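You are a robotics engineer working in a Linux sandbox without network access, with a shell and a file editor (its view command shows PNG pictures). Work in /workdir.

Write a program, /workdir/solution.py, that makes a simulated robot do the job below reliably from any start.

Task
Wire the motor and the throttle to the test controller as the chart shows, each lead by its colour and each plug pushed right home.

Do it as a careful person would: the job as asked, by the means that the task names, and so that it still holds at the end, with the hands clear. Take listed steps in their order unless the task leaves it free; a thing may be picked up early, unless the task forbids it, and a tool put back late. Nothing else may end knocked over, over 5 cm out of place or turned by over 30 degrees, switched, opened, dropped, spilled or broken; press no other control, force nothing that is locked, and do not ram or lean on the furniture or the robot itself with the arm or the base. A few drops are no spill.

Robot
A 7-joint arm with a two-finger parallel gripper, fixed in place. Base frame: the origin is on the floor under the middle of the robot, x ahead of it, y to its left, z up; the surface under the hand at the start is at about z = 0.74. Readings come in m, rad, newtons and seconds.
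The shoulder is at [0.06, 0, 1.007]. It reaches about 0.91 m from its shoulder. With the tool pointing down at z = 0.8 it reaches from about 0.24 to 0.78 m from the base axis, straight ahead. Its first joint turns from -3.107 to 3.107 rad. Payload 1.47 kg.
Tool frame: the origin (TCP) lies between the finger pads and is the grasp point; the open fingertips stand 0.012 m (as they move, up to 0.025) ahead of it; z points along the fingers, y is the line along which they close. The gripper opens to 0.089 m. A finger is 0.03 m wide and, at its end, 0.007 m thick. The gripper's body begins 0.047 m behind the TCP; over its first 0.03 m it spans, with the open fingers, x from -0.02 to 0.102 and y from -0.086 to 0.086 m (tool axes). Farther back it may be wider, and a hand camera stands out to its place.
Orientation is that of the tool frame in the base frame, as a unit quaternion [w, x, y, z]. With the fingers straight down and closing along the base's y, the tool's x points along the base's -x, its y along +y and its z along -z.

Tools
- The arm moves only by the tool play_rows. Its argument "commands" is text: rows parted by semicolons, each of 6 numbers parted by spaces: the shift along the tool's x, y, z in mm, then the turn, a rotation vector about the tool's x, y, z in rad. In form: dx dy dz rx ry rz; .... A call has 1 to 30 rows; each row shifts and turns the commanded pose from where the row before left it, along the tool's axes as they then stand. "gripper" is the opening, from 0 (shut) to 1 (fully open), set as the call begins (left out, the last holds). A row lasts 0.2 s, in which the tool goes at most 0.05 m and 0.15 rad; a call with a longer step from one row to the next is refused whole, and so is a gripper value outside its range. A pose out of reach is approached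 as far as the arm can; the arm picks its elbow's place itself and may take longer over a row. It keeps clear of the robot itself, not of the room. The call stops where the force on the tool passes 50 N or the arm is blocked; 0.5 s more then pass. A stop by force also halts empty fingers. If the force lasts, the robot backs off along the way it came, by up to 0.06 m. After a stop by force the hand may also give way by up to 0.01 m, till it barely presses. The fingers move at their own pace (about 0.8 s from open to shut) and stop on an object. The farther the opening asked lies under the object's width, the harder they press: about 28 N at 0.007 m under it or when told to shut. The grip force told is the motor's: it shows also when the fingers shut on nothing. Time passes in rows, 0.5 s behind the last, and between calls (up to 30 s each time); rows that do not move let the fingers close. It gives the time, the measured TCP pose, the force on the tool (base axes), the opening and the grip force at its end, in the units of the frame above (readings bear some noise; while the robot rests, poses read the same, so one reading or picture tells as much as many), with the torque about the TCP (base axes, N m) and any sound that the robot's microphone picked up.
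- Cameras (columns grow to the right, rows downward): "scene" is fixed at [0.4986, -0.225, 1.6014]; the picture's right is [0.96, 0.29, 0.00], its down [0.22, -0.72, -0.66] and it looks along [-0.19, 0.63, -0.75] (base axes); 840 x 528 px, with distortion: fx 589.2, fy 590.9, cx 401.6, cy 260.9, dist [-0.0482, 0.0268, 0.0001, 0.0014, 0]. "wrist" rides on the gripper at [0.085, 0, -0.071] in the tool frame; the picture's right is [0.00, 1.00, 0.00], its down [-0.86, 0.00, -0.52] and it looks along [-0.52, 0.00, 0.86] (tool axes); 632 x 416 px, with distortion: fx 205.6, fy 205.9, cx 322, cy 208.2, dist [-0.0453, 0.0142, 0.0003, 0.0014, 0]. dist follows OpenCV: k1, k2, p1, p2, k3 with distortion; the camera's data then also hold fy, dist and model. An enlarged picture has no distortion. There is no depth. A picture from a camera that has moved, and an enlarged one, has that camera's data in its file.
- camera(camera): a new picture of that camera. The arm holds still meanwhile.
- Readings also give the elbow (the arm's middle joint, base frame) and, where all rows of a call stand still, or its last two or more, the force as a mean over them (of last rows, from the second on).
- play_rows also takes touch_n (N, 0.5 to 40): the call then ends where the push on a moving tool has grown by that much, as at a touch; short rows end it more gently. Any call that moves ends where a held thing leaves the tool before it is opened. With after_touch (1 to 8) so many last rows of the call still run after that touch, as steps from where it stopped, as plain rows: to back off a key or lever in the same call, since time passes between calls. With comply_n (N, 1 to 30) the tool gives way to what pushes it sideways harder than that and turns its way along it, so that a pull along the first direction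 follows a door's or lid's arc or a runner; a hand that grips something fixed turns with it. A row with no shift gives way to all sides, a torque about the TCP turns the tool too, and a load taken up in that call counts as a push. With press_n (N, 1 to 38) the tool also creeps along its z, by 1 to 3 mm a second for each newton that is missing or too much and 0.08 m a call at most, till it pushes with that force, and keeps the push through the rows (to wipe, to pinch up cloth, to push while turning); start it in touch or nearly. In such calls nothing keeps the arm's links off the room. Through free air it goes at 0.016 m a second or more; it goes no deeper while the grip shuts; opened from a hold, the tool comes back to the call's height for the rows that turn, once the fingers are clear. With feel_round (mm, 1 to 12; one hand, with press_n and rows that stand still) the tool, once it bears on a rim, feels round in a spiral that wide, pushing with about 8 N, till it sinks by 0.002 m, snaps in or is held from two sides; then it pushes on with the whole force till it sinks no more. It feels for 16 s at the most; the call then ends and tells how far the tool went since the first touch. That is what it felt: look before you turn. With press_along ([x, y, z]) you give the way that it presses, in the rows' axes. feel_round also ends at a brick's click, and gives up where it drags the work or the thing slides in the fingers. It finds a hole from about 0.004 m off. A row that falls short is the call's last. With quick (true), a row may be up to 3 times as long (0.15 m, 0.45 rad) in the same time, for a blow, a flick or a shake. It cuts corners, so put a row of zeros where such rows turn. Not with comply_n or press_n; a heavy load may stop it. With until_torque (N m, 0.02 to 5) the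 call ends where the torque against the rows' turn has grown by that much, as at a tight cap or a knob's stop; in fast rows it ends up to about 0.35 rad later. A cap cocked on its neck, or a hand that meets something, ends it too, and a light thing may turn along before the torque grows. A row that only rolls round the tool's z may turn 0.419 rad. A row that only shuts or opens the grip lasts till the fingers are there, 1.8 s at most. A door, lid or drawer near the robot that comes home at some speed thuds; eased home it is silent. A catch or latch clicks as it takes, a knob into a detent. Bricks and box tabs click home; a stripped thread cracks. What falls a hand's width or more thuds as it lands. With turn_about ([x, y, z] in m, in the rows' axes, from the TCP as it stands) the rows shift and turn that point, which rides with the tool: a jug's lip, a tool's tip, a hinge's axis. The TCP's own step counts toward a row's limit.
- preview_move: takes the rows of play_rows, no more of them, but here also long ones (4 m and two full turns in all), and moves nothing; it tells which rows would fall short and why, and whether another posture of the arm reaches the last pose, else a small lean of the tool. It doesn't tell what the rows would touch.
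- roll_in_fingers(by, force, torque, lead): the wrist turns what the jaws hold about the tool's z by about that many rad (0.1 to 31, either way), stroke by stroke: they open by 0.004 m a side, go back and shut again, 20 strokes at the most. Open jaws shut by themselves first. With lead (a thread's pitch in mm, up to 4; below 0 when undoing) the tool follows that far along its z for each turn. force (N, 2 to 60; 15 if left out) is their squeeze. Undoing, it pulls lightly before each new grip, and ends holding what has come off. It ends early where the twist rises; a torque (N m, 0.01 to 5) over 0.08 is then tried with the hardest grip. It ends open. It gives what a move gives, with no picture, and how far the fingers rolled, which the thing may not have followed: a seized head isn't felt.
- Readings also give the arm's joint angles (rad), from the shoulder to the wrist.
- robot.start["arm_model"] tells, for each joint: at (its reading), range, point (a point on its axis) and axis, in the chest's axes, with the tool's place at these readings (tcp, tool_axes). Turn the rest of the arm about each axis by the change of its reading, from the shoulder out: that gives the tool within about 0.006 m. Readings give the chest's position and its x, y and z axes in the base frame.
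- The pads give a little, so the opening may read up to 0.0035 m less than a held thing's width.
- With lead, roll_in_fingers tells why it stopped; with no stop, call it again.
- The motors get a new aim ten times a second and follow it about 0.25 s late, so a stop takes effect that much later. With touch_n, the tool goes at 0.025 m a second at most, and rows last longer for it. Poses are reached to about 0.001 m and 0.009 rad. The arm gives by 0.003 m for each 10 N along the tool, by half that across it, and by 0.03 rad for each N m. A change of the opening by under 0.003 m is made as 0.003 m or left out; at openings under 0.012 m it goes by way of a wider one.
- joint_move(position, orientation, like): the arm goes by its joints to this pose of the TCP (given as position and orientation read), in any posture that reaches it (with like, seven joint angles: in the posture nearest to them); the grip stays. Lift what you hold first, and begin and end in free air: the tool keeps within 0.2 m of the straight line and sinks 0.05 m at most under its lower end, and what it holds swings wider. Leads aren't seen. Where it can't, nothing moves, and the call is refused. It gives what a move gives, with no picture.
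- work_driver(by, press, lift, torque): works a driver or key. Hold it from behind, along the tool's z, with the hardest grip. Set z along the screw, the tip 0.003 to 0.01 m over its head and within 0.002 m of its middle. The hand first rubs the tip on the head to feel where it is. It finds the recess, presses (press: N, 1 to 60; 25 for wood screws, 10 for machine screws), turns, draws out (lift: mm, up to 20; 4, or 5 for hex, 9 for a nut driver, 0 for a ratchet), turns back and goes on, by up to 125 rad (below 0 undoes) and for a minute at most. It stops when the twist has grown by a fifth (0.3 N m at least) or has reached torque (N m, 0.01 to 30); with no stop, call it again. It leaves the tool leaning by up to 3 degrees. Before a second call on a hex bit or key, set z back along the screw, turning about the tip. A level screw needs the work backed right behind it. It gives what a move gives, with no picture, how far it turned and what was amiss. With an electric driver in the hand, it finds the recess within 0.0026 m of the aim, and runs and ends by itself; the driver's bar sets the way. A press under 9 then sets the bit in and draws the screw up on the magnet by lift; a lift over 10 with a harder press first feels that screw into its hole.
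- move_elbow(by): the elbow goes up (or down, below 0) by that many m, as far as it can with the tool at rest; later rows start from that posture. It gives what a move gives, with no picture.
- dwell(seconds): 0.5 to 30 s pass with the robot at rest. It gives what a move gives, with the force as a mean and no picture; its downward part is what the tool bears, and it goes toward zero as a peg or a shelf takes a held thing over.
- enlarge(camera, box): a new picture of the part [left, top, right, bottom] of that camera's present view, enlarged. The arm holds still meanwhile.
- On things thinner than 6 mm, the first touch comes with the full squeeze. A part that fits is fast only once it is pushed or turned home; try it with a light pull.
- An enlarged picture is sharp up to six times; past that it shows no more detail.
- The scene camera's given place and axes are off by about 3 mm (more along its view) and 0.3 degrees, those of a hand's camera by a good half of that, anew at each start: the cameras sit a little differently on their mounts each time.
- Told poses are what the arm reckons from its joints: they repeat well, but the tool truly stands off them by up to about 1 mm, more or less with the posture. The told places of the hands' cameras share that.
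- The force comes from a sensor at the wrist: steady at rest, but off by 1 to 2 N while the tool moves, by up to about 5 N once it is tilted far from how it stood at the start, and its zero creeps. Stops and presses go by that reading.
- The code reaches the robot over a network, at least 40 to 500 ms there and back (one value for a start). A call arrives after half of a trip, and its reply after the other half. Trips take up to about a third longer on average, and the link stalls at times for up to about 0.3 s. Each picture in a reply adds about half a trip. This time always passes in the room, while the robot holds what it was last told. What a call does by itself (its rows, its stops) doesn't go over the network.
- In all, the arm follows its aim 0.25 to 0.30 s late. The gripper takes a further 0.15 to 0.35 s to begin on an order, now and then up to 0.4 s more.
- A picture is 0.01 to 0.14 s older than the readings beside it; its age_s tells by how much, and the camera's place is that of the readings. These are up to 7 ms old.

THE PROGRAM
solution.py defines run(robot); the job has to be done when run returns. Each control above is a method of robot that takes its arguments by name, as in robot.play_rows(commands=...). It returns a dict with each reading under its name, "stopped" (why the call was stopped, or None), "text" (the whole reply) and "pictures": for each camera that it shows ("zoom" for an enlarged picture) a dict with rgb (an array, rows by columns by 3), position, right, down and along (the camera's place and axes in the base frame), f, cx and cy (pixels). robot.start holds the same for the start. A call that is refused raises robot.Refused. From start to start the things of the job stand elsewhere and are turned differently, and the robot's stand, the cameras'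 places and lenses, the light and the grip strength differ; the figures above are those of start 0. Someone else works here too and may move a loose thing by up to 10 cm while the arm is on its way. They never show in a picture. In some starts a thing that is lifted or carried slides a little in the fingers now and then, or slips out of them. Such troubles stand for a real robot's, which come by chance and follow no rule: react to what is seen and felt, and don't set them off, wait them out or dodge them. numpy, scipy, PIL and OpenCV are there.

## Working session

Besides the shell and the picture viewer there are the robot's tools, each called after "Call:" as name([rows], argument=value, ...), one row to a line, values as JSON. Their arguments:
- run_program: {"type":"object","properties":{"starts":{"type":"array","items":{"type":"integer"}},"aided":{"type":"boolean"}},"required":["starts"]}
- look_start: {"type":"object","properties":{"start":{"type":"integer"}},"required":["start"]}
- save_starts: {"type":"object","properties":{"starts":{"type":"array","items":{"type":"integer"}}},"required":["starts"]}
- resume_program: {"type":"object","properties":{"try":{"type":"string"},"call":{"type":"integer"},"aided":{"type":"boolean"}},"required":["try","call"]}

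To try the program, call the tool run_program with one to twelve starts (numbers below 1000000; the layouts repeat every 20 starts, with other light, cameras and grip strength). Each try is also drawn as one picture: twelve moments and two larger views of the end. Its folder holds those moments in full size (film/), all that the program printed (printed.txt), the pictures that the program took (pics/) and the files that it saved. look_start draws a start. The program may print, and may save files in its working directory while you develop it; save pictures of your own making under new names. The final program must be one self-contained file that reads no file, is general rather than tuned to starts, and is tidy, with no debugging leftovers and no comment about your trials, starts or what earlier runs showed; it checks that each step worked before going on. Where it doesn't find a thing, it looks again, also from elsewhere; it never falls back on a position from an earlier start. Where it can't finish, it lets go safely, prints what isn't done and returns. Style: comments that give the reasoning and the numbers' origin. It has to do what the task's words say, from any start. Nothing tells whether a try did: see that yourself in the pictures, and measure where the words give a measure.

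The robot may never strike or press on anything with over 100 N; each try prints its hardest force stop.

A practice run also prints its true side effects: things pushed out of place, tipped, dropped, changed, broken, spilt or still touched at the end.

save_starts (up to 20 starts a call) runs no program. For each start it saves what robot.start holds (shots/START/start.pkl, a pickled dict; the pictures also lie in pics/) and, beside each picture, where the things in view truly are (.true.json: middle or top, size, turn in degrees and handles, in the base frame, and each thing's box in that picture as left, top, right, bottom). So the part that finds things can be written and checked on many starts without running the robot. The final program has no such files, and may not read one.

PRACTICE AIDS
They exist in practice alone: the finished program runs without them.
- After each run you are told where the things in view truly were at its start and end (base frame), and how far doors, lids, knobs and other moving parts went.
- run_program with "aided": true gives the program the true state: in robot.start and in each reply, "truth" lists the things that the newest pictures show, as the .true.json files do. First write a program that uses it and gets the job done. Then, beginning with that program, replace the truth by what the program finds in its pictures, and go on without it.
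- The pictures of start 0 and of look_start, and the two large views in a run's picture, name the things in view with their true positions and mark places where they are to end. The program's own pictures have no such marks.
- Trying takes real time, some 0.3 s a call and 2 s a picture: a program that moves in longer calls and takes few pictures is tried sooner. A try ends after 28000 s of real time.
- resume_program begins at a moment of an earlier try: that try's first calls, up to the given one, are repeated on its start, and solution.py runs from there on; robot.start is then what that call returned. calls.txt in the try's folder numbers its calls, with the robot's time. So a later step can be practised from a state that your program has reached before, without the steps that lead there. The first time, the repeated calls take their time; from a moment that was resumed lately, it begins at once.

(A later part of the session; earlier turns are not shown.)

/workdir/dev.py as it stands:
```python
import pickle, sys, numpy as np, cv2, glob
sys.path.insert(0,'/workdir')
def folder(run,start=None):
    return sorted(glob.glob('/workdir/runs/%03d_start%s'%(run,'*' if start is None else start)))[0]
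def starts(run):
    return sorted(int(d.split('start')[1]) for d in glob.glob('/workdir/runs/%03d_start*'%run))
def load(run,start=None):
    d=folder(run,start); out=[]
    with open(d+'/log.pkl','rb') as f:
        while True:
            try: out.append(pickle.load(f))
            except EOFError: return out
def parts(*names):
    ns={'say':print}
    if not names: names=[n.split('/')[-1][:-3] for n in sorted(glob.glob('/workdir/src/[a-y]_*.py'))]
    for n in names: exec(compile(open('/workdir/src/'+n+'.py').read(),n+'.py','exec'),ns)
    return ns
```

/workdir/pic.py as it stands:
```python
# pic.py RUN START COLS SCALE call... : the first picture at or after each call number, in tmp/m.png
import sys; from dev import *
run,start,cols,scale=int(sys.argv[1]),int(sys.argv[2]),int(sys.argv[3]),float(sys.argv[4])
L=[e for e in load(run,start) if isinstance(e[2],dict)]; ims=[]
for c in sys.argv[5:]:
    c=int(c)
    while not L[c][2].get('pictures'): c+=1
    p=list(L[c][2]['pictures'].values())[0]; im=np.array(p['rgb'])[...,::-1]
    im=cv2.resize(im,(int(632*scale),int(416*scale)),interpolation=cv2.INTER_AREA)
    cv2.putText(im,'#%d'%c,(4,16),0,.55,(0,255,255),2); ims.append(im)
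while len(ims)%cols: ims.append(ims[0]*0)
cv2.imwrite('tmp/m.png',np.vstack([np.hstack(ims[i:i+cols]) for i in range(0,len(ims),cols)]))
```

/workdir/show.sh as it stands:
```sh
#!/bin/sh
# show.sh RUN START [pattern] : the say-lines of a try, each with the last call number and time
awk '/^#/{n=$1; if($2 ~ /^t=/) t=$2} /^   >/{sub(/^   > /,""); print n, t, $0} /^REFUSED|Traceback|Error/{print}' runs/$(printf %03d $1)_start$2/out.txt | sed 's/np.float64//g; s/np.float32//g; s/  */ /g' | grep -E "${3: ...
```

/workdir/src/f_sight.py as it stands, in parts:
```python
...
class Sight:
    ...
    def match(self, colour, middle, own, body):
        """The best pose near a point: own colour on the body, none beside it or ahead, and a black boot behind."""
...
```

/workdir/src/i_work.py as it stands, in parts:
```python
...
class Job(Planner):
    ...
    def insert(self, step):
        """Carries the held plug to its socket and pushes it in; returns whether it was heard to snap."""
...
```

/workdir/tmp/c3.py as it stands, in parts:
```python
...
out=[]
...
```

View /workdir/runs/019_start216/film.png

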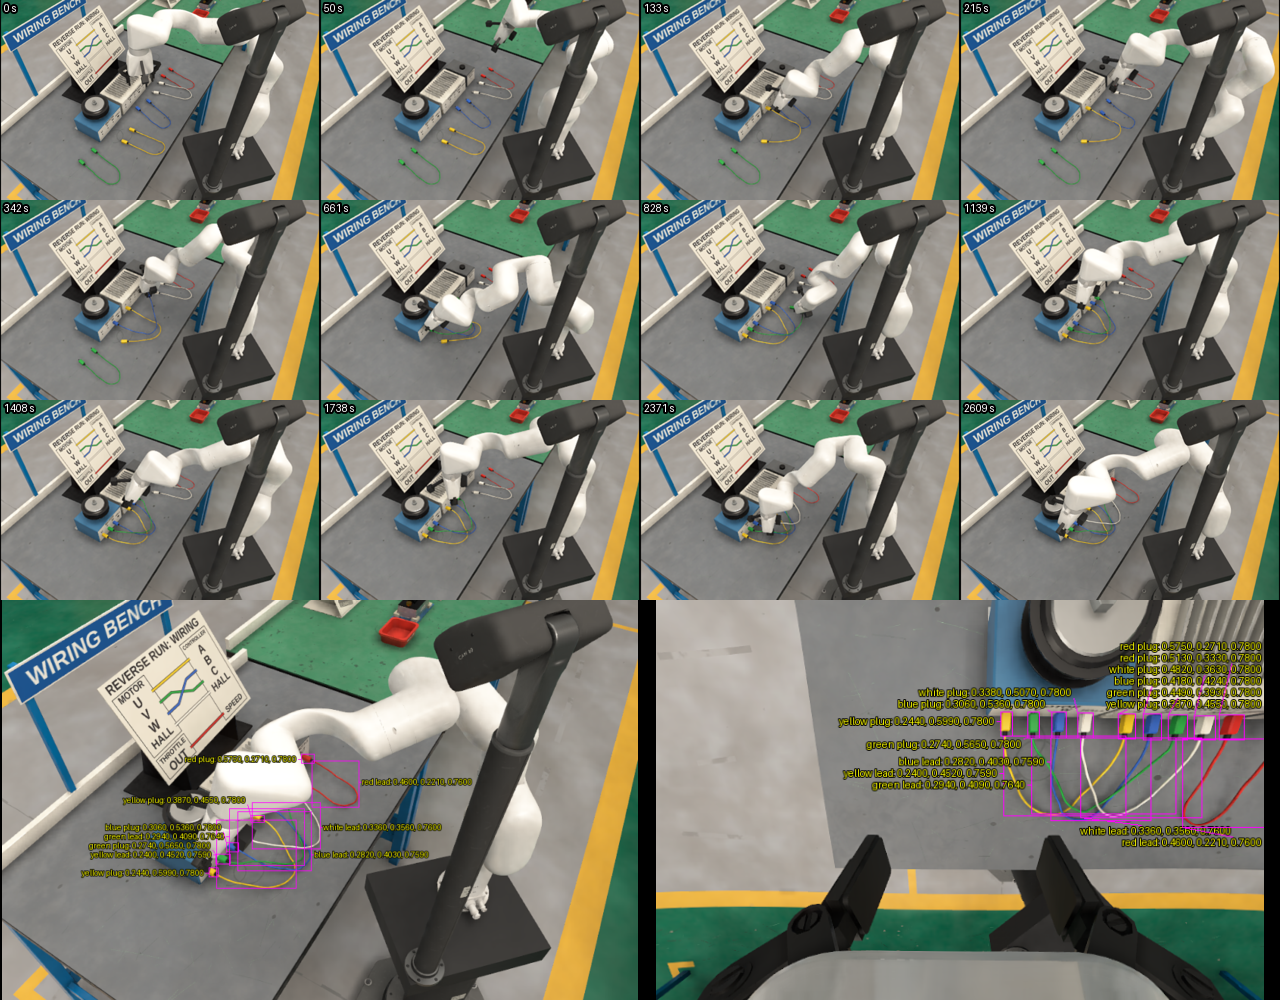

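```bash
cd /workdir && awk '/^#220 /,/^#284 /' runs/019_start216/out.txt | sed 's/np.float64//g' | sed -E 's/ J=\[[^]]*\]//; s/ T=\[[^]]*\]//; s/ \([0-9.]+s\)$//' | cut -c1-210 | grep -vE "^#2(2[6-9]|3[0-9]|4[0-9]|6[3-9]|7[0-7]) .*'1 rows'"; python3 pic.py 19 216 2 1.0 224 254 283 292
```

```text
#220 enlarge {'camera': 'wrist', 'box': [250, 196, 391, 289]} 
   > held [0.4 0.2 0. ] [0.  0.5 0. ] 0.75 1.0
   > own top 1.0
#221 t=455.5 {'commands': '30 rows', 'touch_n': 5} p=[0.0957, 0.4565, 0.8239] F=[0.7, -0.2, -0.3] w=0.0149 g=28.5 
#222 t=468.2 {'commands': '30 rows', 'touch_n': 5} p=[0.3046, 0.2487, 0.8246] F=[-0.1, 0.0, -0.1] w=0.0149 g=27.9 
#223 t=476.0 {'commands': '19 rows', 'touch_n': 5} p=[0.4185, 0.364, 0.824] F=[0.3, -0.3, 0.0] w=0.0149 g=27.5 
#224 enlarge {'camera': 'wrist', 'box': [250, 195, 391, 288]} 
   > held [0.3 0.2 0.3] [-0.  -0.   0.1] 0.72 1.0
   > own top 1.0
#225 t=481.6 {'commands': '6 rows', 'touch_n': 5} p=[0.4316, 0.3759, 0.8021] F=[0.3, -0.4, -0.1] w=0.0149 g=27.8 
#226 t=483.0 {'commands': '2 rows'} p=[0.4316, 0.3758, 0.8022] F=[0.3, -0.3, -0.2] w=0.0149 g=28.1 mean force: [0.35, -0.35, -0.18]
   >   push 0.0 [0. 0. 0.] [-0.3 -0. ] 
   >   push 1.7 [ 0.1  0.4 -0.2] [-0. -0.] 
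   >   push 3.0 [0.2 0.2 0.2] [ 0.4 -0. ] 
   >   push 4.0 [ 0.1 -0.1  0.1] [-0.6  0.2] 
   >   push 5.6 [ 0.2 -0.1  0.1] [0.2 0.2] 
   >   push 5.8 [-0.2 -2.9  1.4] [0.3 0.2] 
   >   push 6.0 [ 0.6 -9.4  3.4] [0.2 0.5] 
   >   push 6.2 [ -0.1 -15.1   4.3] [0.3 0.7] 
   >   push 6.6 [  0.5 -19.2   4. ] [0.3 0.9] 
   >   push 6.9 [ -0.6 -24.5   4.9] [0.4 1.2] 
   >   push 7.1 [ -0.4 -29.6   4.7] [0.5 1.5] 
   >   push 7.8 [ -1.2 -32.6   3.5] [0.6 2. ] 
   >   push 17.0 [  0.2 -24.8   5.3] [-0.2  8. ] 
   >   push 17.3 [ -1.  -27.7   3.3] [-0.   8.2] 
   >   push 17.8 [ -0.4 -32.    2.8] [-0.   8.3] 
   >   push 18.8 [ -0.3 -35.4   3. ] [0.1 8.4] 
   >   push 18.9 [ -0.8 -39.1   5.3] [0.1 8.5] 
   >   push 19.0 [  0.1 -35.7   1.5] [0.1 8.5] 
   >   push 19.0 [ -0.6 -39.    4.9] [0.1 8.6] 
   >   push 19.2 [ -1.1 -37.8   3.3] [0.1 8.7] 
   >   push 19.2 [ -0.6 -37.7   2.9] [-0.   8.7] 
   >   push 19.3 [ -0.9 -37.8   3. ] [0.1 8.8] 
#250 t=513.6 {'commands': '2 rows'} p=[0.4441, 0.3874, 0.8104] F=[0.3, -0.1, -0.3] w=0.0267 g=0.0 stops so far: 1
#251 t=515.5 {'commands': '2 rows', 'touch_n': 3} p=[0.4438, 0.3876, 0.831] F=[0.3, -0.3, -0.6] w=0.0267 g=0.1 stops so far: 1
#252 t=524.5 {'commands': '10 rows', 'gripper': 0.30337078651685395, 'touch_n': 5} p=[0.396, 0.339, 0.8337] F=[0.6, -0.1, -0.1] w=0.0267 g=0.0 stops so far: 1
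#253 t=525.6 {'commands': '1 rows'} p=[0.396, 0.3391, 0.8339] F=[0.6, -0.2, -0.1] w=0.0267 g=0.2 mean force: [0.6, -0.2, -0.06] | stops so far: 1
#254 enlarge {'camera': 'wrist', 'box': [256, 103, 383, 186]} 
   > seated C [-6.2  0.8  0.5] 0.81 1.0
   > push home 0.006159978716171128
#255 t=529.6 {'commands': '4 rows', 'gripper': 0.22471910112359553, 'touch_n': 5} p=[0.4145, 0.3589, 0.8129] F=[0.8, -0.3, 0.0] w=0.0201 g=0.0 stops so far: 1
#256 t=531.0 {'commands': '2 rows'} p=[0.4152, 0.3584, 0.8135] F=[1.3, -0.5, -0.2] w=0.0201 g=0.0 stops so far: 1
#257 t=532.5 {'commands': '2 rows'} p=[0.4137, 0.3595, 0.8136] F=[0.8, -0.4, -0.1] w=0.0201 g=0.1 stops so far: 1
#258 t=535.1 {'commands': '8 rows', 'touch_n': 2.5} p=[0.4156, 0.3586, 0.7949] F=[0.9, -0.3, 0.0] w=0.0201 g=0.1 stops so far: 1
#259 t=536.7 {'commands': '1 rows', 'gripper': 0.10112359550561797} p=[0.4156, 0.3585, 0.7949] F=[0.8, -0.3, 0.0] w=0.0099 g=0.1 mean force: [0.85, -0.26, -0.01] | stops so far: 1
#260 t=538.1 {'commands': '2 rows'} p=[0.4156, 0.3585, 0.7949] F=[1.0, -0.3, 0.0] w=0.0099 g=0.5 mean force: [0.89, -0.33, -0.03] | stops so far: 1
   >   push 0.0 [0. 0. 0.] [ 1.  -0.6] 
#261 t=539.2 {'commands': '1 rows'} p=[0.4162, 0.3592, 0.7962] F=[0.8, -0.4, -0.3] w=0.0099 g=0.1 stops so far: 1
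   >   push 0.9 [-0.1 -0.2 -0.3] [0.9 0.7] 
#262 t=541.3 {'commands': '1 rows'} p=[0.4156, 0.3605, 0.7944] F=[-1.8, -2.8, -0.9] w=0.0079 g=23.1 stops so far: 1
   >   push 1.4 [-0.2 -3.7 -0.9] [-0.4 -1.1] 
   >   push 2.4 [ 0.2 -7.1 -0.6] [-0.4 -3.2] 
   >   push 3.3 [ -0.4 -11.3  -0.2] [-0.4 -3.6] 
   >   push 3.9 [  0.1 -16.1   0.3] [-0.4 -5.2] 
   >   push 4.2 [ -0.6 -20.7   0.3] [-0.3 -6.1] 
   >   push 4.7 [ -0.8 -25.5   1. ] [-0.2 -7.9] 
   >   push 5.4 [ -0.5 -27.8  -1.1] [-0.3 -9.3] 
   >   push 6.2 [ -0.6 -30.8  -2.2] [ -0.5 -11.8] 
   >   push 6.6 [  0.3 -36.3  -1.2] [ -0.4 -13.3] 
   >   push 7.0 [  0.4 -37.5   0.2] [ -0.5 -14.9] 
   >   push 7.3 [ -0.2 -37.7   0.1] [ -0.2 -15.9] 
   >   push 7.9 [ -0.9 -37.   -0.6] [ -0.3 -17.2] 
   >   push 8.6 [  0.1 -31.6  -7.7] [ -0.1 -19.9] 
   >   push 11.0 [ -0.3 -35.6  -3.7] [ -0.2 -24. ] 
   >   push 11.7 [ -1.1 -38.    1.7] [ -0.2 -25. ] 
#278 t=562.5 {'commands': '1 rows', 'gripper': 0.22471910112359553} p=[0.4214, 0.3659, 0.7731] F=[0.3, -0.4, 0.0] w=0.0195 g=0.1 mean force: [-0.18, -1.08, -0.17] | stops so far: 2
#279 t=563.9 {'commands': '2 rows'} p=[0.4212, 0.3664, 0.7701] F=[0.6, -0.4, 0.0] w=0.0195 g=0.1 stops so far: 2
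#280 t=567.5 {'commands': '4 rows', 'touch_n': 3} p=[0.421, 0.365, 0.8296] F=[0.6, -0.5, -0.4] w=0.0195 g=0.0 stops so far: 2
#281 t=570.5 {'commands': '5 rows', 'gripper': 0.30337078651685395, 'touch_n': 5} p=[0.3962, 0.3404, 0.8343] F=[0.7, -0.3, -0.2] w=0.0267 g=0.1 mean force: [0.63, -0.38, -0.17] | stops so far: 2
#282 t=571.7 {'commands': '1 rows'} p=[0.3962, 0.3404, 0.8343] F=[0.6, -0.4, -0.1] w=0.0267 g=0.0 mean force: [0.67, -0.38, -0.14] | stops so far: 2
#283 enlarge {'camera': 'wrist', 'box': [257, 105, 384, 188]} 
   > seated C [-5.1  0.5 -0. ] 0.42 1.0
   > TROUBLE the green plug isn't home in C
#284 t=580.5 {'commands': '10 rows', 'touch_n': 3} p=[0.3957, 0.3406, 1.0005] F=[0.5, -0.4, -0.3] w=0.0267 g=0.1 stops so far: 2
```

View /workdir/tmp/m.png

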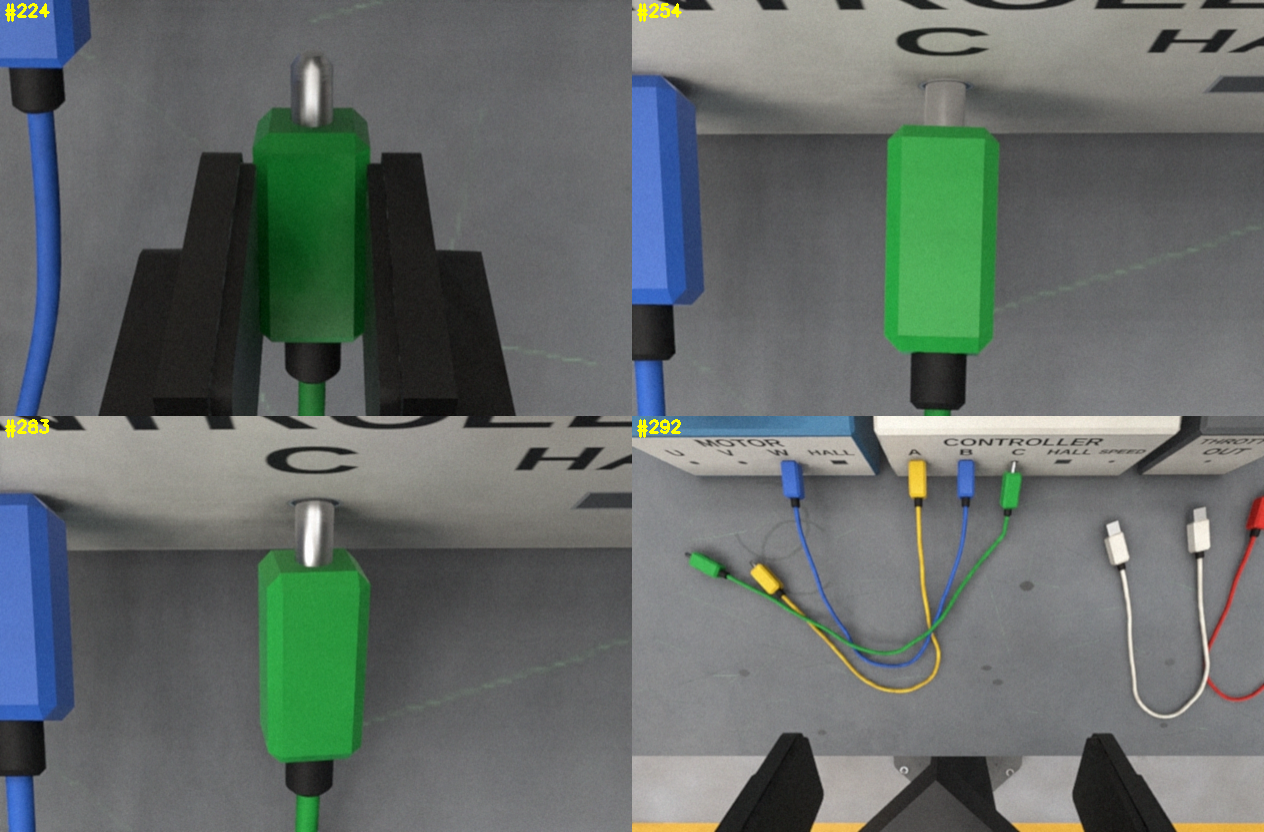

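```bash
cd /workdir && cat > tmp/p1.py <<'E'
import re,glob,numpy as np,sys
P=[]
for f in sorted(glob.glob('runs/01[149]_start*/out.txt')+glob.glob('runs/02*_start*/out.txt')):
    cur=None; nxt=None; home=False
    for l in open(f):
        if l.startswith('   > next'): nxt=l.split()[2:4]; home=False
        if l.startswith('   > push home'): home=True
        m=re.match(r'   >   push (\S+) \[(.*?)\] \[(.*?)\] ?(.*)',l)
        if m:
            v=[float(m[1])]+[float(x) for x in m[2].split()]+[float(x) for x in m[3].split()]
            if v[0]==0 and v[2]==0 and v[1]==0 and v[3]==0: cur=dict(f=f.split('/')[1],n=nxt,home=home,v=[],snap=None); P.append(cur)
            if 'snap' in m[4] and cur['snap'] is None: cur['snap']=len(cur['v'])
            cur['v'].append(v)
def at(v,F):
    k=np.nonzero(-v[:,2]>F)[0]
    return v[k[0]] if len(k) else np.full(6,np.nan)
if __name__=='__main__':
    for grp in ('white','other'):
        Q=[p for p in P if not p['home'] and (p['n'][0]=='white')==(grp=='white')]
        T=np.array([[at(np.array(p['v']),2)[0],at(np.array(p['v']),8)[0],at(np.array(p['v']),14)[0],p['v'][-1][0], -np.array(p['v'])[:(p['snap'] or 99),2].min(), np.abs(np.array(p['v'])[:,3]).max(),np.abs(np.array(p['v'])[:,5]).max()] for p in Q])
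        print(grp,len(Q)); print(np.nanpercentile(T,[0,1,5,25,50,75,95,99,100],axis=0).round(1))
        for p,t in zip(Q,T):
            if p['snap'] is None or t[1]<6.8: print(p['f'],p['n'],p['snap'],t.round(1))
    print([(p['f'],p['n'],p['snap']) for p in P if p['home']])
E
python3 tmp/p1.py
```

```text
white 62
[[ 6.1  7.5 13.4 17.   7.8  3.3  0.4]
 [ 6.5  9.9 13.5 17.2  7.8  3.4  0.5]
 [ 7.4 11.9 14.  18.   8.2  3.7  0.6]
 [ 7.8 12.6 17.5 18.4  9.8  4.   0.8]
 [ 8.3 13.2 18.2 18.8 11.8  4.4  0.9]
 [ 9.  13.9 18.7 19.1 13.8  4.8  1.2]
 [10.8 15.2 19.1 19.5 15.8  5.5  1.6]
 [11.5 18.3 19.3 19.6 19.2  5.8  2.2]
 [11.5 18.5 19.4 19.7 19.7  5.9  2.7]]
other 251
[[ 5.2  5.7  6.2 14.5  7.4  2.4  0.4]
 [ 5.4  7.6  9.6 14.7  7.7  2.9  0.4]
 [ 6.   8.6 10.  15.   8.1  3.2  0.5]
 [ 6.8  9.5 11.2 15.5 10.5  3.6  0.8]
 [ 7.6 10.3 15.1 15.8 13.3  4.   1. ]
 [ 8.6 13.1 15.7 18.  17.4  4.5  1.3]
 [10.1 15.2 19.4 20.2 21.2  5.2  1.7]
 [11.  16.9 19.9 20.6 23.   5.6  1.9]
 [13.8 19.4 20.4 20.9 39.1 10.5  8.8]]
011_start20 ['red', 'SPEED'] 10 [ 5.5  5.7 18.5 18.7 13.6  5.7  1.3]
019_start216 ['green', 'C'] None [ 5.8  6.   6.2 19.3 39.1  5.3  8.8]
[('019_start216', ['green', 'C'], None)]
```

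```bash
cd /workdir && ./show.sh 19 216 ' push ' 100 | sed -n '1,15p;76,100p' | cut -d' ' -f1,4-; sed -n 1,140p src/b_fit.py
```

```text
#55 0.0 [0. 0. 0.] [-0.3 -0.6] 
#56 1.5 [ 0.2 -0.4 0.1] [-0.1 0.6] 
#57 3.7 [-0. -0.1 0.2] [ 0. -0.5] 
#58 5.2 [-0.1 -0.1 0.1] [0.2 0.6] 
#59 6.2 [-0. -0.1 0. ] [-0.4 0.2] 
#60 7.6 [-0.1 -2.8 2.3] [0. 0.2] 
#61 8.7 [ 0.7 -5.7 2.6] [0. 0.7] 
#62 10.3 [ 0.1 -9.6 3.1] [0.2 0.8] 
#63 11.0 [ 0.5 -12.8 3.9] [0. 0.8] 
#64 11.8 [ 0.3 -15.2 2.7] [0.2 1.3] 
#65 15.3 [ -0.1 -14.9 0.8] [0.1 1.2] snap
#66 16.2 [ -0.4 -17.3 0.9] [0. 1.2] snap
#67 16.3 [ 0.8 -26.4 4.7] [-0.1 1.2] snap
#68 16.8 [ 0.3 -30.2 3.8] [-0.1 1.3] snap
#129 0.0 [0. 0. 0.] [0.4 0.5] 
#271 7.0 [ 0.4 -37.5 0.2] [ -0.5 -14.9] 
#272 7.3 [ -0.2 -37.7 0.1] [ -0.2 -15.9] 
#273 7.9 [ -0.9 -37. -0.6] [ -0.3 -17.2] 
#274 8.6 [ 0.1 -31.6 -7.7] [ -0.1 -19.9] 
#275 11.0 [ -0.3 -35.6 -3.7] [ -0.2 -24. ] 
#276 11.7 [ -1.1 -38. 1.7] [ -0.2 -25. ] 
#309 0.0 [0. 0. 0.] [-0. -0.3] 
#310 1.6 [0.1 0.1 0.1] [ 0.4 -0.3] 
#311 2.4 [ 0.1 -0.1 0. ] [-0. 0.8] 
#312 3.8 [ 0. 0.3 -0.2] [ 0.1 -0.5] 
#313 5.9 [ 0.4 -1.2 0.7] [0.1 0.7] 
#314 6.3 [ 1.2 -3.6 2.9] [0.1 0.4] 
#315 7.8 [ 0.7 -7.1 2.6] [-0.1 0.7] 
#316 9.1 [ 1.1 -10.5 2.1] [-0. 1.1] 
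#317 10.2 [ 0.7 -14.6 2.5] [-0.1 1.2] 
#318 10.9 [ 0.8 -17.2 2.3] [-0. 1.4] 
#319 11.5 [ 0.7 -22.3 2.9] [-0.1 1.6] 
#320 15.4 [ 0.6 -21.4 1.4] [-0.1 1.5] snap
#321 15.6 [ 1.5 -26.1 2.4] [-0.1 1.5] snap
#367 0.0 [0. 0. 0.] [-0.7 -0.3] 
#368 1.6 [-0.2 0.1 0.3] [-0.6 -0.5] 
#369 2.7 [-0.4 0.1 0.1] [-0.3 0.3] 
#370 4.4 [-0.6 0.2 0.1] [0.1 0.4] 
#371 5.7 [-1.1 0.1 -0.3] [0.1 0.3] 
#372 6.9 [-1.1 -1.8 2.4] [0.3 0.3] 


# Plug frame: origin in the middle of the body, x toward the pin, z up as it sits in its socket.
BODY = np.array([0.015, 0.0075, 0.007])
CHAMFER = 0.002
BOOT = 0.008
PIN = {"yellow": 0.010, "green": 0.010, "blue": 0.010, "white": 0.013, "red": 0.014}
PIN_HALF = {"yellow": 0.0027, "green": 0.0027, "blue": 0.0027, "white": 0.006, "red": 0.00175}
# Each lead's colour as a multiple of the bench's grey.
TINT = {"yellow": (1.88, 1.66, 0.55), "green": (0.50, 1.38, 0.65), "blue": (0.55, 0.93, 1.60),
        "red": (1.75, 0.50, 0.45)}


def pieces(a, b):
    """A line cut into pieces of about 4 mm."""
    cuts = np.linspace(a, b, 1 + max(1, round(np.linalg.norm(b - a) / 0.004)))
    return np.stack([cuts[:-1], cuts[1:]], 1)


def body_edges(half=BODY, chamfer=CHAMFER):
    """The chamfered body's edges cut into short pieces: their ends, and the two faces that meet there."""
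    signs = np.array(np.meshgrid([-1, 1], [-1, 1], [-1, 1])).reshape(3, -1).T
    corners = np.vstack([signs * (half - chamfer * (1 - axis)) for axis in np.eye(3)])
    normals = [n for n in np.array(np.meshgrid([-1, 0, 1], [-1, 0, 1], [-1, 0, 1])).reshape(3, -1).T if n.any()]
    faces = [set(np.nonzero(corners @ n > (corners @ n).max() - 1e-9)[0]) for n in normals]
    ends, meeting = [], []
    for i, first in enumerate(faces):
        for j, second in enumerate(faces[:i]):
            if len(first & second) == 2:
                for piece in pieces(*corners[sorted(first & second)]):
                    ends.append(piece)
                    meeting.append([normals[i] / np.linalg.norm(normals[i]), normals[j] / np.linalg.norm(normals[j])])
    return np.array(ends), np.array(meeting)


EDGE_ENDS, EDGE_FACES = body_edges()


def ramp(value, low, high):
    return np.clip((value - low) / (high - low), 0, 1).astype(np.float32)


def colour_maps(ratio, low, high):
    """For an image divided by the bench's grey: how much each pixel belongs to each coloured lead.

    A pixel of the right hue counts from `low` to `high` times the lead's full saturation.
    """
    level = ratio.mean(-1)
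    chroma = ratio - level[..., None]
    size = np.linalg.norm(chroma, axis=-1) + 1e-6
    maps = {}
    for name, tint in TINT.items():
        hue = np.array(tint) / np.mean(tint) - 1
        vivid = ramp(size / np.maximum(level, 0.55) / np.linalg.norm(hue), low, high)
        maps[name] = vivid * ramp(chroma @ (hue / np.linalg.norm(hue)) / size, 0.86, 0.92)
    return maps


class Plug:
    """A plug's colour and pose (in the base frame, or in the tool frame while it is held)."""

    def __init__(self, colour, at, axes):
        self.colour, self.at, self.axes = colour, np.array(at, float), np.array(axes, float)
        self.support, self.filled, self.under = 0.0, 0.0, None

    @classmethod
    def lying(cls, colour, at, yaw):
        return cls(colour, at, turn(UP * yaw))

    @property
    def yaw(self):
        return np.arctan2(self.axes[1, 0], self.axes[0, 0])

    def points(self, local):
        return self.at + np.asarray(local, float) @ self.axes.T

    def overlaps(self, other):
        """Two finds that share their body or their boot can't be two plugs."""
        ends = [[0, 0, 0], [-BODY[0] - BOOT / 2, 0, 0]]
        return (np.linalg.norm(self.points(ends) - other.points(ends), axis=1) < [0.014, 0.007]).any()

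    def moved(self, change):
        """Shifted along, and turned about, its own axes."""
        return Plug(self.colour, self.points(change[:3]), self.axes @ turn(change[3:]))

    def seen_from(self, at, axes):
        return Plug(self.colour, (self.at - at) @ axes, axes.T @ self.axes)

    def carried_by(self, at, axes):
        return Plug(self.colour, at + axes @ self.at, axes @ self.axes)

    def edges(self, eye, with_pin):
        """Visible edge pieces in the plug frame, and which of them form the body's outline."""
        eye = (eye - self.at) @ self.axes
        middles = EDGE_ENDS.mean(1)
        sight = (eye - middles) / np.linalg.norm(eye - middles, axis=1, keepdims=True)
        facing = np.einsum("efk,ek->ef", EDGE_FACES, sight) > 0.06
        shown = facing.any(1)
        if not with_pin:
            return EDGE_ENDS[shown], ~facing[shown].all(1)
        # Seen from above, the pin hides the middle of the body's lower front edge.
        radius, tip = PIN_HALF[self.colour], BODY[0] + PIN[self.colour]
        shown &= (middles[:, 0] < 0.012) | (middles[:, 2] > 0.004) | (abs(middles[:, 1]) > radius)
        # A pin tapers by 1 mm over its last 2 mm; the blade is 8 mm thick, and the boot is 8 mm across.
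        top = 0.004 if self.colour == "white" else 0.0
        lines = [[[0.017, y, top], [tip - 0.002, y, top]] for y in (-radius, radius)]
        lines += [[[-0.0185, y, 0], [-BODY[0] - BOOT, y, 0]] for y in (-0.004, 0.004)]
        lines += [[[-BODY[0] - BOOT, y, 0.0039] for y in (-0.001, 0.001)]]
        if self.colour == "white":
            lines += [[[x, y, z] for y in (-0.005, 0.005)] for x, z in ((tip - 0.002, top), (tip, top - 0.001))]
        extra = np.vstack([pieces(*np.array(line)) for line in lines])
        return np.vstack([EDGE_ENDS[shown], extra]), np.r_[~facing[shown].all(1), np.zeros(len(extra), bool)]


def across(ends):
    """Unit normals of pixel segments."""
    along = ends[..., 1, :] - ends[..., 0, :]
    return along[..., ::-1] * [1, -1] / (np.linalg.norm(along, axis=-1, keepdims=True) + 1e-9)


def edge_profiles(image, ends, normals, offsets):
    """Image values across pixel segments, averaged along each: (segment, offset[, channel])."""
    on_line = ends[:, :1] + np.linspace(0.15, 0.85, 9)[:, None] * (ends[:, 1:] - ends[:, :1])
    return sample(image, on_line[:, :, None] + offsets[:, None] * normals[:, None, None]).mean(1)


def peaks(strength, offsets):
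    """Place (to a fraction of a step) and height of each row's maximum; height 0 if it lies at an end."""
    strength = np.nan_to_num(strength)
    best = strength.argmax(1)
    inner = np.clip(best, 1, len(offsets) - 2)
    a, b, c = (strength[np.arange(len(best)), inner + k] for k in (-1, 0, 1))
    fraction = np.clip(0.5 * (a - c) / np.minimum(a - 2 * b + c, -1e-9), -1, 1)
    return offsets[inner] + fraction * (offsets[1] - offsets[0]), np.where(best == inner, b, 0)


def edge_image(view):
    return cv2.GaussianBlur(np.log(view.rgb.astype(np.float32) + 30), (0, 0), 0.8)
```

```bash
cd /workdir && awk '/^#296 /,/^#346 /' runs/019_start216/out.txt | sed 's/np.float64//g' | sed -E 's/ \([0-9.]+s\)$//; s/.commands.: //; s/\| stops so far: .//' | grep -v '  push' | cut -c1-230 | grep -vE "^#3(09|1[0-9]|20) "; python3 - <<'E'
import sys; sys.path.insert(0,'.')
from dev import *
L=load(19,216); print(L[0][2]['orientation'],L[0][2]['position'])
E
```

```text
#296 enlarge {'camera': 'wrist', 'box': [135, 58, 507, 302]} 
   > plan 0.74 {'U': [-0.2, -0.1], 'V': [-0.26, -0.09], 'C': [0.04, -0.02], 'motor HALL': [0.18, -0.07], 'HALL': [0.26, -0.06], 'SPEED': [0.32, -0.04], 'OUT': [0.4, -0.05]}
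   > next green V [-0.258 -0.086  0.007] 60 None False 1.0
#297 t=602.8 {'position': [0.1890687417292823, 0.5193107514341799, 1.0], 'orientation': [(-0.19863981255872412), (0.5893709410479978), (0.7680831643890493), (0.152421689063391)], 'like': [(1.3271936172723704), 0.3, 0.0, 1.6, 0.0, 
#298 t=605.5 {'9 rows', 'gripper': 0.30337078651685395} p=[0.1908, 0.5195, 0.8258] F=[0.1, -1.0, 1.1] T=[0.05, -0.01, 0.0] w=0.0264 g=0.0 J=[1.09, 0.28, 0.25, 2.29, 0.9, 0.22, -1.36] stops so far: 2
#299 t=606.9 {'1 rows'} p=[0.1907, 0.5195, 0.826] F=[0.0, -1.0, 1.0] T=[0.05, -0.02, 0.0] w=0.0264 g=0.0 J=[1.09, 0.28, 0.25, 2.29, 0.89, 0.22, -1.36] mean force: [0.07, -0.98, 1.0] 
#300 enlarge {'camera': 'wrist', 'box': [213, 125, 424, 264]} 
   > lying green [-0.2613 -0.0876  0.0083] [-1.1  0.2 60.5] 1.0 0.87 1.0 None
#301 t=610.5 {'8 rows', 'gripper': 0.30337078651685395} p=[0.1758, 0.5546, 0.7887] F=[0.0, -1.0, 0.9] T=[0.07, -0.02, -0.01] w=0.0264 g=0.1 J=[1.1, 0.45, 0.3, 2.17, 0.87, 0.13, -1.34] stops so far: 2
#302 t=613.0 {'8 rows', 'touch_n': 2.5} p=[0.1758, 0.5539, 0.7711] F=[0.0, -1.1, 0.8] T=[0.09, -0.02, -0.01] w=0.0264 g=0.2 J=[1.06, 0.51, 0.35, 2.16, 0.9, 0.09, -1.39] stops so far: 2
#303 t=614.9 {'1 rows', 'gripper': 0.0} p=[0.1757, 0.5541, 0.7701] F=[-0.1, -1.2, 0.7] T=[0.12, -0.02, -0.02] w=0.0149 g=27.7 J=[1.06, 0.51, 0.35, 2.16, 0.9, 0.09, -1.4] mean force: [-0.06, -1.17, 0.76] 
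   > width 0.0149 crowded False height -0.0004
#304 t=618.3 {'7 rows', 'touch_n': 5} p=[0.176, 0.5535, 0.8256] F=[-0.1, -1.0, 0.8] T=[0.06, -0.04, -0.02] w=0.0149 g=28.4 J=[1.14, 0.35, 0.24, 2.19, 0.76, 0.23, -1.21] stops so far: 2
#305 enlarge {'camera': 'wrist', 'box': [251, 196, 391, 288]} 
   > held [0.1 1.2 0.6] [-0.4 -0.   0. ] 0.71 1.0
   > own top 1.0
#306 t=626.7 {'13 rows', 'touch_n': 5} p=[0.2428, 0.5348, 0.825] F=[0.8, -0.2, -0.2] T=[0.03, 0.1, 0.06] w=0.0152 g=28.1 J=[2.11, 0.5, -0.79, 2.25, 0.33, 0.12, 0.35] stops so far: 2
#307 enlarge {'camera': 'wrist', 'box': [249, 196, 389, 288]} 
   > held [-0.6 -0.8  0.3] [0.1 0.4 0.2] 0.71 1.0
   > own top 1.0
#308 t=632.4 {'6 rows', 'touch_n': 5} p=[0.2547, 0.5481, 0.8018] F=[0.8, -0.5, -0.2] T=[0.06, 0.09, 0.08] w=0.0152 g=28.2 J=[1.98, 0.57, -0.67, 2.18, 0.36, 0.09, 0.33] stops so far: 2
#321 t=648.8 {'1 rows'} p=[0.2657, 0.5591, 0.8036] F=[-16.7, -19.8, 2.1] T=[-0.22, 0.34, 0.07] w=0.0149 g=28.2 J=[1.92, 0.59, -0.65, 2.1, 0.35, 0.17, 0.31] stops so far: 2
#322 t=650.0 {'1 rows'} p=[0.2651, 0.5591, 0.8029] F=[-1.9, -2.0, -1.3] T=[-0.01, 0.2, 0.11] w=0.0149 g=28.1 J=[1.94, 0.59, -0.65, 2.12, 0.35, 0.13, 0.33] stops so far: 2
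   > pushed 15.6 26 snap left [-0.6 -3.  -1. ] off line [-0.6  0.8]
#323 t=651.5 {'1 rows', 'gripper': 0.30337078651685395} p=[0.2666, 0.5596, 0.8047] F=[0.7, -0.3, -0.2] T=[0.06, 0.09, 0.07] w=0.0267 g=0.1 J=[1.93, 0.59, -0.65, 2.12, 0.35, 0.11, 0.32] mean force: [-0.18, -1.47, -0.68] 
#324 t=652.8 {'2 rows'} p=[0.2649, 0.5578, 0.8041] F=[1.3, -0.2, -0.2] T=[0.05, 0.15, 0.09] w=0.0267 g=0.1 J=[1.94, 0.59, -0.65, 2.13, 0.35, 0.11, 0.33] stops so far: 2
   > give way [ 1.3  0.8 -1.2] 0.064
#325 t=654.2 {'2 rows', 'touch_n': 5} p=[0.2646, 0.5579, 0.8041] F=[1.1, -0.4, -0.4] T=[0.08, 0.11, 0.08] w=0.0267 g=0.1 J=[1.94, 0.59, -0.65, 2.13, 0.35, 0.11, 0.33] stops so far: 2
#326 t=656.5 {'3 rows', 'touch_n': 3} p=[0.2645, 0.5579, 0.8303] F=[0.9, -0.2, -0.1] T=[0.03, 0.1, 0.06] w=0.0267 g=0.0 J=[2.0, 0.54, -0.73, 2.14, 0.32, 0.17, 0.34] stops so far: 2
   > give way [ 0.9  0.8 -1.1] 0.09
#327 t=657.9 {'2 rows', 'touch_n': 5} p=[0.2646, 0.5579, 0.8302] F=[1.0, -0.2, -0.1] T=[0.04, 0.11, 0.07] w=0.0267 g=0.0 J=[2.0, 0.54, -0.73, 2.14, 0.32, 0.17, 0.34] stops so far: 2
#328 t=659.2 {'2 rows', 'touch_n': 3} p=[0.2646, 0.5581, 0.8302] F=[1.0, -0.2, -0.3] T=[0.04, 0.12, 0.07] w=0.0267 g=0.1 J=[2.02, 0.55, -0.74, 2.13, 0.31, 0.18, 0.35] stops so far: 2
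   > give way [ 1.   0.8 -1.3] 0.09
#329 t=660.6 {'2 rows', 'touch_n': 5} p=[0.2646, 0.5579, 0.8301] F=[0.9, -0.4, -0.4] T=[0.08, 0.1, 0.07] w=0.0267 g=0.1 J=[2.0, 0.54, -0.73, 2.14, 0.32, 0.17, 0.34] stops so far: 2
#330 t=662.0 {'2 rows', 'touch_n': 3} p=[0.2646, 0.5579, 0.8301] F=[1.0, -0.3, -0.5] T=[0.08, 0.1, 0.07] w=0.0267 g=0.1 J=[2.0, 0.54, -0.73, 2.14, 0.32, 0.17, 0.34] stops so far: 2
   > give way [ 1.   0.7 -1.5] 0.09
#331 t=663.4 {'2 rows', 'touch_n': 5} p=[0.2646, 0.5579, 0.8301] F=[0.9, -0.3, -0.5] T=[0.07, 0.1, 0.07] w=0.0267 g=0.0 J=[2.0, 0.54, -0.73, 2.14, 0.32, 0.17, 0.34] stops so far: 2
#332 t=664.8 {'2 rows', 'touch_n': 3} p=[0.2646, 0.5579, 0.8301] F=[0.9, -0.4, -0.4] T=[0.07, 0.1, 0.08] w=0.0267 g=0.0 J=[2.0, 0.54, -0.73, 2.14, 0.32, 0.17, 0.34] stops so far: 2
   > give way [ 0.9  0.6 -1.4] 0.09
#333 t=666.2 {'2 rows', 'touch_n': 5} p=[0.2646, 0.5579, 0.8301] F=[1.0, -0.4, -0.5] T=[0.08, 0.11, 0.08] w=0.0267 g=0.0 J=[2.0, 0.54, -0.73, 2.14, 0.32, 0.17, 0.34] stops so far: 2
#334 t=667.5 {'2 rows', 'touch_n': 3} p=[0.2646, 0.5579, 0.8301] F=[1.0, -0.4, -0.5] T=[0.09, 0.1, 0.08] w=0.0267 g=0.1 J=[2.0, 0.54, -0.73, 2.14, 0.32, 0.17, 0.34] stops so far: 2
   > give way [ 1.   0.6 -1.5] 0.09
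#335 t=669.0 {'2 rows', 'touch_n': 5} p=[0.2646, 0.5579, 0.8301] F=[1.0, -0.4, -0.5] T=[0.09, 0.11, 0.08] w=0.0267 g=0.0 J=[2.0, 0.54, -0.73, 2.14, 0.32, 0.17, 0.34] stops so far: 2
#336 t=670.3 {'2 rows', 'touch_n': 3} p=[0.2646, 0.5579, 0.8301] F=[1.0, -0.4, -0.4] T=[0.08, 0.11, 0.08] w=0.0267 g=0.1 J=[2.0, 0.54, -0.73, 2.14, 0.32, 0.17, 0.34] stops so far: 2
   > give way [ 1.   0.6 -1.4] 0.09
#337 t=671.6 {'2 rows', 'touch_n': 5} p=[0.2646, 0.5579, 0.8301] F=[1.1, -0.4, -0.5] T=[0.08, 0.11, 0.08] w=0.0267 g=0.1 J=[2.0, 0.54, -0.73, 2.14, 0.32, 0.17, 0.34] stops so far: 2
#338 t=673.0 {'2 rows', 'touch_n': 3} p=[0.2646, 0.5579, 0.8301] F=[1.0, -0.4, -0.5] T=[0.08, 0.1, 0.08] w=0.0267 g=0.0 J=[2.0, 0.54, -0.73, 2.14, 0.32, 0.17, 0.34] stops so far: 2
   > give way [ 1.   0.6 -1.5] 0.09
#339 t=674.5 {'2 rows', 'touch_n': 5} p=[0.2646, 0.5579, 0.8301] F=[1.0, -0.4, -0.5] T=[0.08, 0.1, 0.08] w=0.0267 g=0.0 J=[2.0, 0.54, -0.73, 2.14, 0.32, 0.17, 0.34] stops so far: 2
#340 t=675.9 {'2 rows', 'touch_n': 3} p=[0.2646, 0.5581, 0.8302] F=[1.0, -0.5, -0.5] T=[0.1, 0.1, 0.09] w=0.0267 g=0.0 J=[2.02, 0.55, -0.74, 2.13, 0.31, 0.18, 0.35] stops so far: 2
   > TROUBLE a cord has caught on the hand
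   > give way [ 1.   0.5 -1.5] 0.09
#341 t=677.2 {'2 rows', 'touch_n': 5} p=[0.2646, 0.5579, 0.8301] F=[1.2, -0.3, -0.3] T=[0.05, 0.14, 0.09] w=0.0267 g=0.0 J=[2.0, 0.54, -0.73, 2.14, 0.32, 0.17, 0.35] stops so far: 2
#342 t=685.3 {'10 rows', 'touch_n': 3} p=[0.2649, 0.5571, 1.0001] F=[1.0, -0.3, -0.4] T=[0.05, 0.11, 0.06] w=0.0267 g=0.0 J=[2.35, 0.24, -1.14, 2.0, -0.03, 0.59, 0.52] stops so far: 2
#343 t=687.8 {'position': [0.11568899175867856, 0.5650412447574904, 1.0261667472470117], 'orientation': [(-0.059889520312706564), (0.9124405812931162), (0.3781275495875128), (0.14451639079750475)], 'like': [(1.4725562015937923), 0
#344 t=689.8 {'2 rows', 'gripper': 1.0} p=[0.116, 0.5655, 1.026] F=[0.3, -0.6, -0.2] T=[0.1, 0.03, 0.04] w=0.0888 g=0.0 J=[1.57, 0.13, -0.02, 1.8, -0.25, 1.0, 0.87] stops so far: 2
#345 t=691.0 {'1 rows'} p=[0.1159, 0.5654, 1.0261] F=[0.2, -0.6, -0.2] T=[0.1, 0.02, 0.03] w=0.0888 g=0.0 J=[1.57, 0.13, -0.02, 1.79, -0.25, 1.0, 0.87] mean force: [0.23, -0.65, -0.25] 
#346 enlarge {'camera': 'wrist', 'box': [136, 57, 507, 301]} 
[0.0, 0.0, 1.0, -0.001] [0.2522, 0.4057, 1.1035]
```

```bash
cd /workdir && cat dev.py replay.py mkresume.py; grep -h TROUBLE runs/01[149]_start*/out.txt | sed -E 's/(yellow|green|blue|white|red)/X/' | sort | uniq -c; awk '/^#619 /,/^#631 /' runs/019_start212/out.txt | sed 's/np.float64//g' | sed -E 's/ J=\[[^]]*\]//; s/ T=\[[^]]*\]//; s/ \([0-9.]+s\)$//' | cut -c1-220 | tail -8
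```

```text
import pickle, sys, numpy as np, cv2, glob
sys.path.insert(0,'/workdir')
def folder(run,start=None):
    return sorted(glob.glob('/workdir/runs/%03d_start%s'%(run,'*' if start is None else start)))[0]
def starts(run):
    return sorted(int(d.split('start')[1]) for d in glob.glob('/workdir/runs/%03d_start*'%run))
def load(run,start=None):
    d=folder(run,start); out=[]
    with open(d+'/log.pkl','rb') as f:
        while True:
            try: out.append(pickle.load(f))
            except EOFError: return out
def parts(*names):
    ns={'say':print}
    if not names: names=[n.split('/')[-1][:-3] for n in sorted(glob.glob('/workdir/src/[a-y]_*.py'))]
    for n in names: exec(compile(open('/workdir/src/'+n+'.py').read(),n+'.py','exec'),ns)
    return ns
# replay(run,start,hook): runs the try's own solution.py against its logged replies; hook(ns) may patch it first.
from dev import *
class Refused(Exception): pass
class End(BaseException): pass
def replay(run,start,hook,upto=None):
    L=load(run,start); src=open(folder(run,start)+'/solution.py').read().split('# ---- development logger')[0]
    ns={'say':lambda *a:None,'print':lambda *a:None}; exec(compile(src,'sol','exec'),ns)
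    class Rb:
        n=0; k=0
        def __getattr__(s,name):
            def call(**kw):
                s.k+=1
                if s.k>=len(L) or (upto and s.n>=upto): raise End
                nm,kw0,o=L[s.k]; assert nm==name,(s.k,nm,name)
                if isinstance(o,str): raise Refused(o)
                s.n+=1; return o
            return call
    rb=Rb(); rb.start=L[0][2]; rb.Refused=Refused; ns['rb']=rb
    hook(ns)
    try: ns['run'](rb)
    except End: pass
    return ns
def pack(p): return (p.colour,p.at,p.axes,p.support,p.under)
# mkresume.py RUN START CALL [N]: appends to the built solution.py a harness that restores the try's state at CALL,
# repeats its next N calls, and goes on with let_go + wire.
import sys,re; sys.path.insert(0,'.')
from dev import *
import pickle,os
run,st,call=map(int,sys.argv[1:4]); n=int(sys.argv[4]) if len(sys.argv)>4 else 0
cache='tmp/state_%d_%d_%d.pkl'%(run,st,call)
if not os.path.exists(cache):
    from replay import replay
    box={}
    def hook(ns):
        i=ns['Job'].__init__
        def init(self,r): i(self,r); box['j']=self
        ns['Job'].__init__=init
    try: replay(run,st,hook,call)
    except BaseException as e: print('replay',repr(e))
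    j=box['j']
    pickle.dump(dict(row=(j.row.origin.tolist(),float(j.row.yaw)),seated=dict(j.seated),wiring=j.wiring,eye=j.arm.eye_error.tolist(),grey=j.grey.tolist()),open(cache,'wb'))
S=pickle.load(open(cache,'rb'))
L=[e for e in load(run,st) if isinstance(e[2],dict)]
calls=[(nm,{k:(np.array(v).tolist() if isinstance(v,list) else float(v) if isinstance(v,np.floating) else v) for k,v in kw.items()}) for nm,kw,o in L[call+1:call+1+n]]
s=open('solution.py').read()
s=s.replace('\n# ---- development logger','''
S=%r
CALLS=%r
def prepare(self):
    self.row=Row(*S['row']); self.seated=S['seated']; self.wiring=S['wiring']; self.arm.eye_error=np.array(S['eye']); self.grey=np.array(S['grey'],np.float32)
    for nm,kw in CALLS:
        o=getattr(self.arm.robot,nm)(**kw)
        if nm not in ('camera','enlarge'): self.arm.note(o)
    self.among_leads=True
    self.let_go()
Job.prepare=prepare
_run0=run
def run(robot):
    o=robot.play_rows(commands='0 0 0 0 0 0'); o['pictures']=robot.camera(camera='wrist')['pictures']; robot.start=o
    _run0(robot)
# ---- development logger'''%(S,calls))
open('solution.py','w').write(s); print(S['seated'])
      1    > TROUBLE a cord has caught on the hand
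      8    > TROUBLE a cord lies over the X plug
     50    > TROUBLE neither the X plug nor its cord can be taken
      1    > TROUBLE something lies beside the X plug
      2    > TROUBLE the X cord isn't where it was seen
      2    > TROUBLE the X lead couldn't be carried on
      1    > TROUBLE the X plug has slid in the fingers
      2    > TROUBLE the X plug isn't home in A
      1    > TROUBLE the X plug isn't home in C
      1    > TROUBLE the X plug isn't home in U
     11    > TROUBLE the fingers didn't close on the X cord alone
      1    > TROUBLE the fingers didn't close on the X plug alone
      7    > TROUBLE the hand didn't get where it was sent
#625 t=1047.0 {'commands': '2 rows'} p=[0.2232, 0.5298, 0.7695] F=[0.2, -0.4, 0.4] w=0.0159 g=0.0 
#626 t=1048.6 {'commands': '1 rows', 'gripper': 0.0} p=[0.2239, 0.53, 0.7709] F=[2.4, 0.4, 0.2] w=0.0043 g=28.2 mean force: [1.42, -0.03, 0.08]
   > cord width 0.0043 0.0008
#627 t=1050.8 {'commands': '22 rows', 'touch_n': 5} p=[0.224, 0.5293, 0.7835] F=[3.0, 1.1, -1.5] w=0.0043 g=28.3 stopped in row 4: the force on the tool changed by as much as was asked; the commanded pose now lies on the
#628 t=1052.0 {'commands': '4 rows', 'touch_n': 3} p=[0.2229, 0.5302, 0.7764] F=[0.9, -0.2, 0.8] w=0.0043 g=28.3 stopped in row 4: the held thing left the tool; the commanded pose is now the measured one
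#629 t=1053.3 {'commands': '1 rows', 'gripper': 0.17977528089887643} p=[0.2229, 0.5302, 0.7763] F=[0.2, -0.3, -0.1] w=0.0165 g=0.1 mean force: [0.43, -0.32, 0.3]
#630 t=1056.4 {'commands': '4 rows', 'touch_n': 3} p=[0.2227, 0.5304, 0.8307] F=[0.2, -0.2, -0.2] w=0.0165 g=0.0 
#631 t=1064.1 {'commands': '10 rows', 'touch_n': 3} p=[0.2224, 0.5302, 1.0005] F=[0.1, -0.3, 0.0] w=0.0165 g=0.1 
```

```bash
cd /workdir && for r in 11 14; do for d in runs/0${r}_start*; do s=${d##*start}; ./show.sh $r $s '.' 150 | grep -v ' push [0-9]' | grep -B2 -E "TROUBLE (the hand didn|the .* isn't home|the .* has slid|.*carried on)" | sed "s/^/$r.$s /"; done; done | cut -c1-140 | head -70; grep -h "> seated" runs/01[149]_start*/out.txt | awk '{print $(NF-1)}' | sort -n | awk '{a[NR]=$1} END{print NR, a[1],a[2],a[3],a[4],a[5],a[6],a[8],a[10],a[20],a[int(NR/2)]}'
```

```text
11.22 #538 t=945.1 drag green [-0.169 -0.112 0.002] [ 0.082 -0.057 0. ] 0.95 -0.0015 1.0
11.22 #543 t=955.0 cord width 0.0035 0.0009
11.22 #548 t=970.7 TROUBLE the hand didn't get where it was sent
11.22 --
11.22 #551 t=975.4 snag on rising [ 6.3 0.9 -4.4]
11.22 #553 t=979.1 snag on rising [ 2.5 2.3 -2.1]
11.22 #555 t=983.7 TROUBLE the hand didn't get where it was sent
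11.22 --
11.22 #621 t=1089.8 seated motor HALL [ 0.4 -0.8 0.8] 0.92 1.0
11.22 #624 t=1094.0 seated A [-6.6 -1.6 -0. ] 0.11 0.0
11.22 #624 t=1094.0 TROUBLE the yellow plug isn't home in A
11.37 #455 t=767.8 drag green [-0.165 -0.116 0.002] [ 0.083 -0.056 0. ] 0.96 0.0 0.972
11.37 #461 t=777.9 cord width 0.0033 0.0004
11.37 #466 t=792.9 TROUBLE the hand didn't get where it was sent
11.37 --
11.37 #469 t=797.0 snag on rising [ 4.1 6. -4.5]
11.37 #471 t=800.5 snag on rising [ 0.7 3.6 -2. ]
11.37 #473 t=804.7 TROUBLE the hand didn't get where it was sent
11.37 --
11.37 #476 t=808.9 snag on rising [ 3.1 5.6 -5.1]
11.37 #478 t=812.2 snag on rising [-0.5 3.8 -1.8]
11.37 #480 t=816.4 TROUBLE the hand didn't get where it was sent
11.37 --
11.37 #483 t=820.6 snag on rising [ 2. 4.3 -4.2]
11.37 #485 t=823.9 snag on rising [-0.9 3.3 -1.7]
11.37 #487 t=828.1 TROUBLE the hand didn't get where it was sent
11.37 --
11.37 #490 t=832.3 snag on rising [ 1.9 3.5 -4.3]
11.37 #492 t=835.6 snag on rising [-1. 3. -1.7]
11.37 #494 t=839.9 TROUBLE the hand didn't get where it was sent
11.37 --
11.37 #646 t=1080.6 seated OUT [ 0.4 -0.1 0.3] 0.94 1.0
11.37 #649 t=1086.9 seated U [-5.7 2.1 0. ] 0.28 1.0
11.37 #649 t=1086.9 TROUBLE the yellow plug isn't home in U
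11.37 --
11.37 #675 t=1130.0 held [0.7 0.3 0.3] [ 0.2 -0.5 -0.2] 0.76 1.0
11.37 #676 t=1138.1 carry stopped in row 11: the force on the tool changed by as much as was asked; the commanded pose now lies on the row's
11.37 #676 t=1138.1 TROUBLE the yellow lead couldn't be carried on
11.37 --
11.37 #740 t=1259.6 held [ 0.8 -0.2 0.4] [-0.1 -0.2 -0.1] 0.78 1.0
11.37 #741 t=1264.1 carry stopped in row 3: the force on the tool changed by as much as was asked; the commanded pose now lies on the row's 
11.37 #741 t=1264.1 TROUBLE the yellow lead couldn't be carried on
11.37 --
11.37 #838 t=1424.3 seated motor HALL [-0.3 1.1 0.7] 0.88 1.0
11.37 #841 t=1427.9 seated A [-5.3 -1.1 0. ] 0.25 0.0
11.37 #841 t=1427.9 TROUBLE the yellow plug isn't home in A
14.36 #445 t=804.0 held [-1.8 -0.1 -9. ] [-0.1 -3.9 0. ] 0.65 1.0
14.36 #448 t=824.6 held [-4.1 -0. 0.2] [-0.9 -1.2 0.1] 0.54 1.0
14.36 #448 t=824.6 TROUBLE the green plug has slid in the fingers
614 0.11 0.25 0.28 0.42 0.77 0.8 0.81 0.84 0.86 0.93
```

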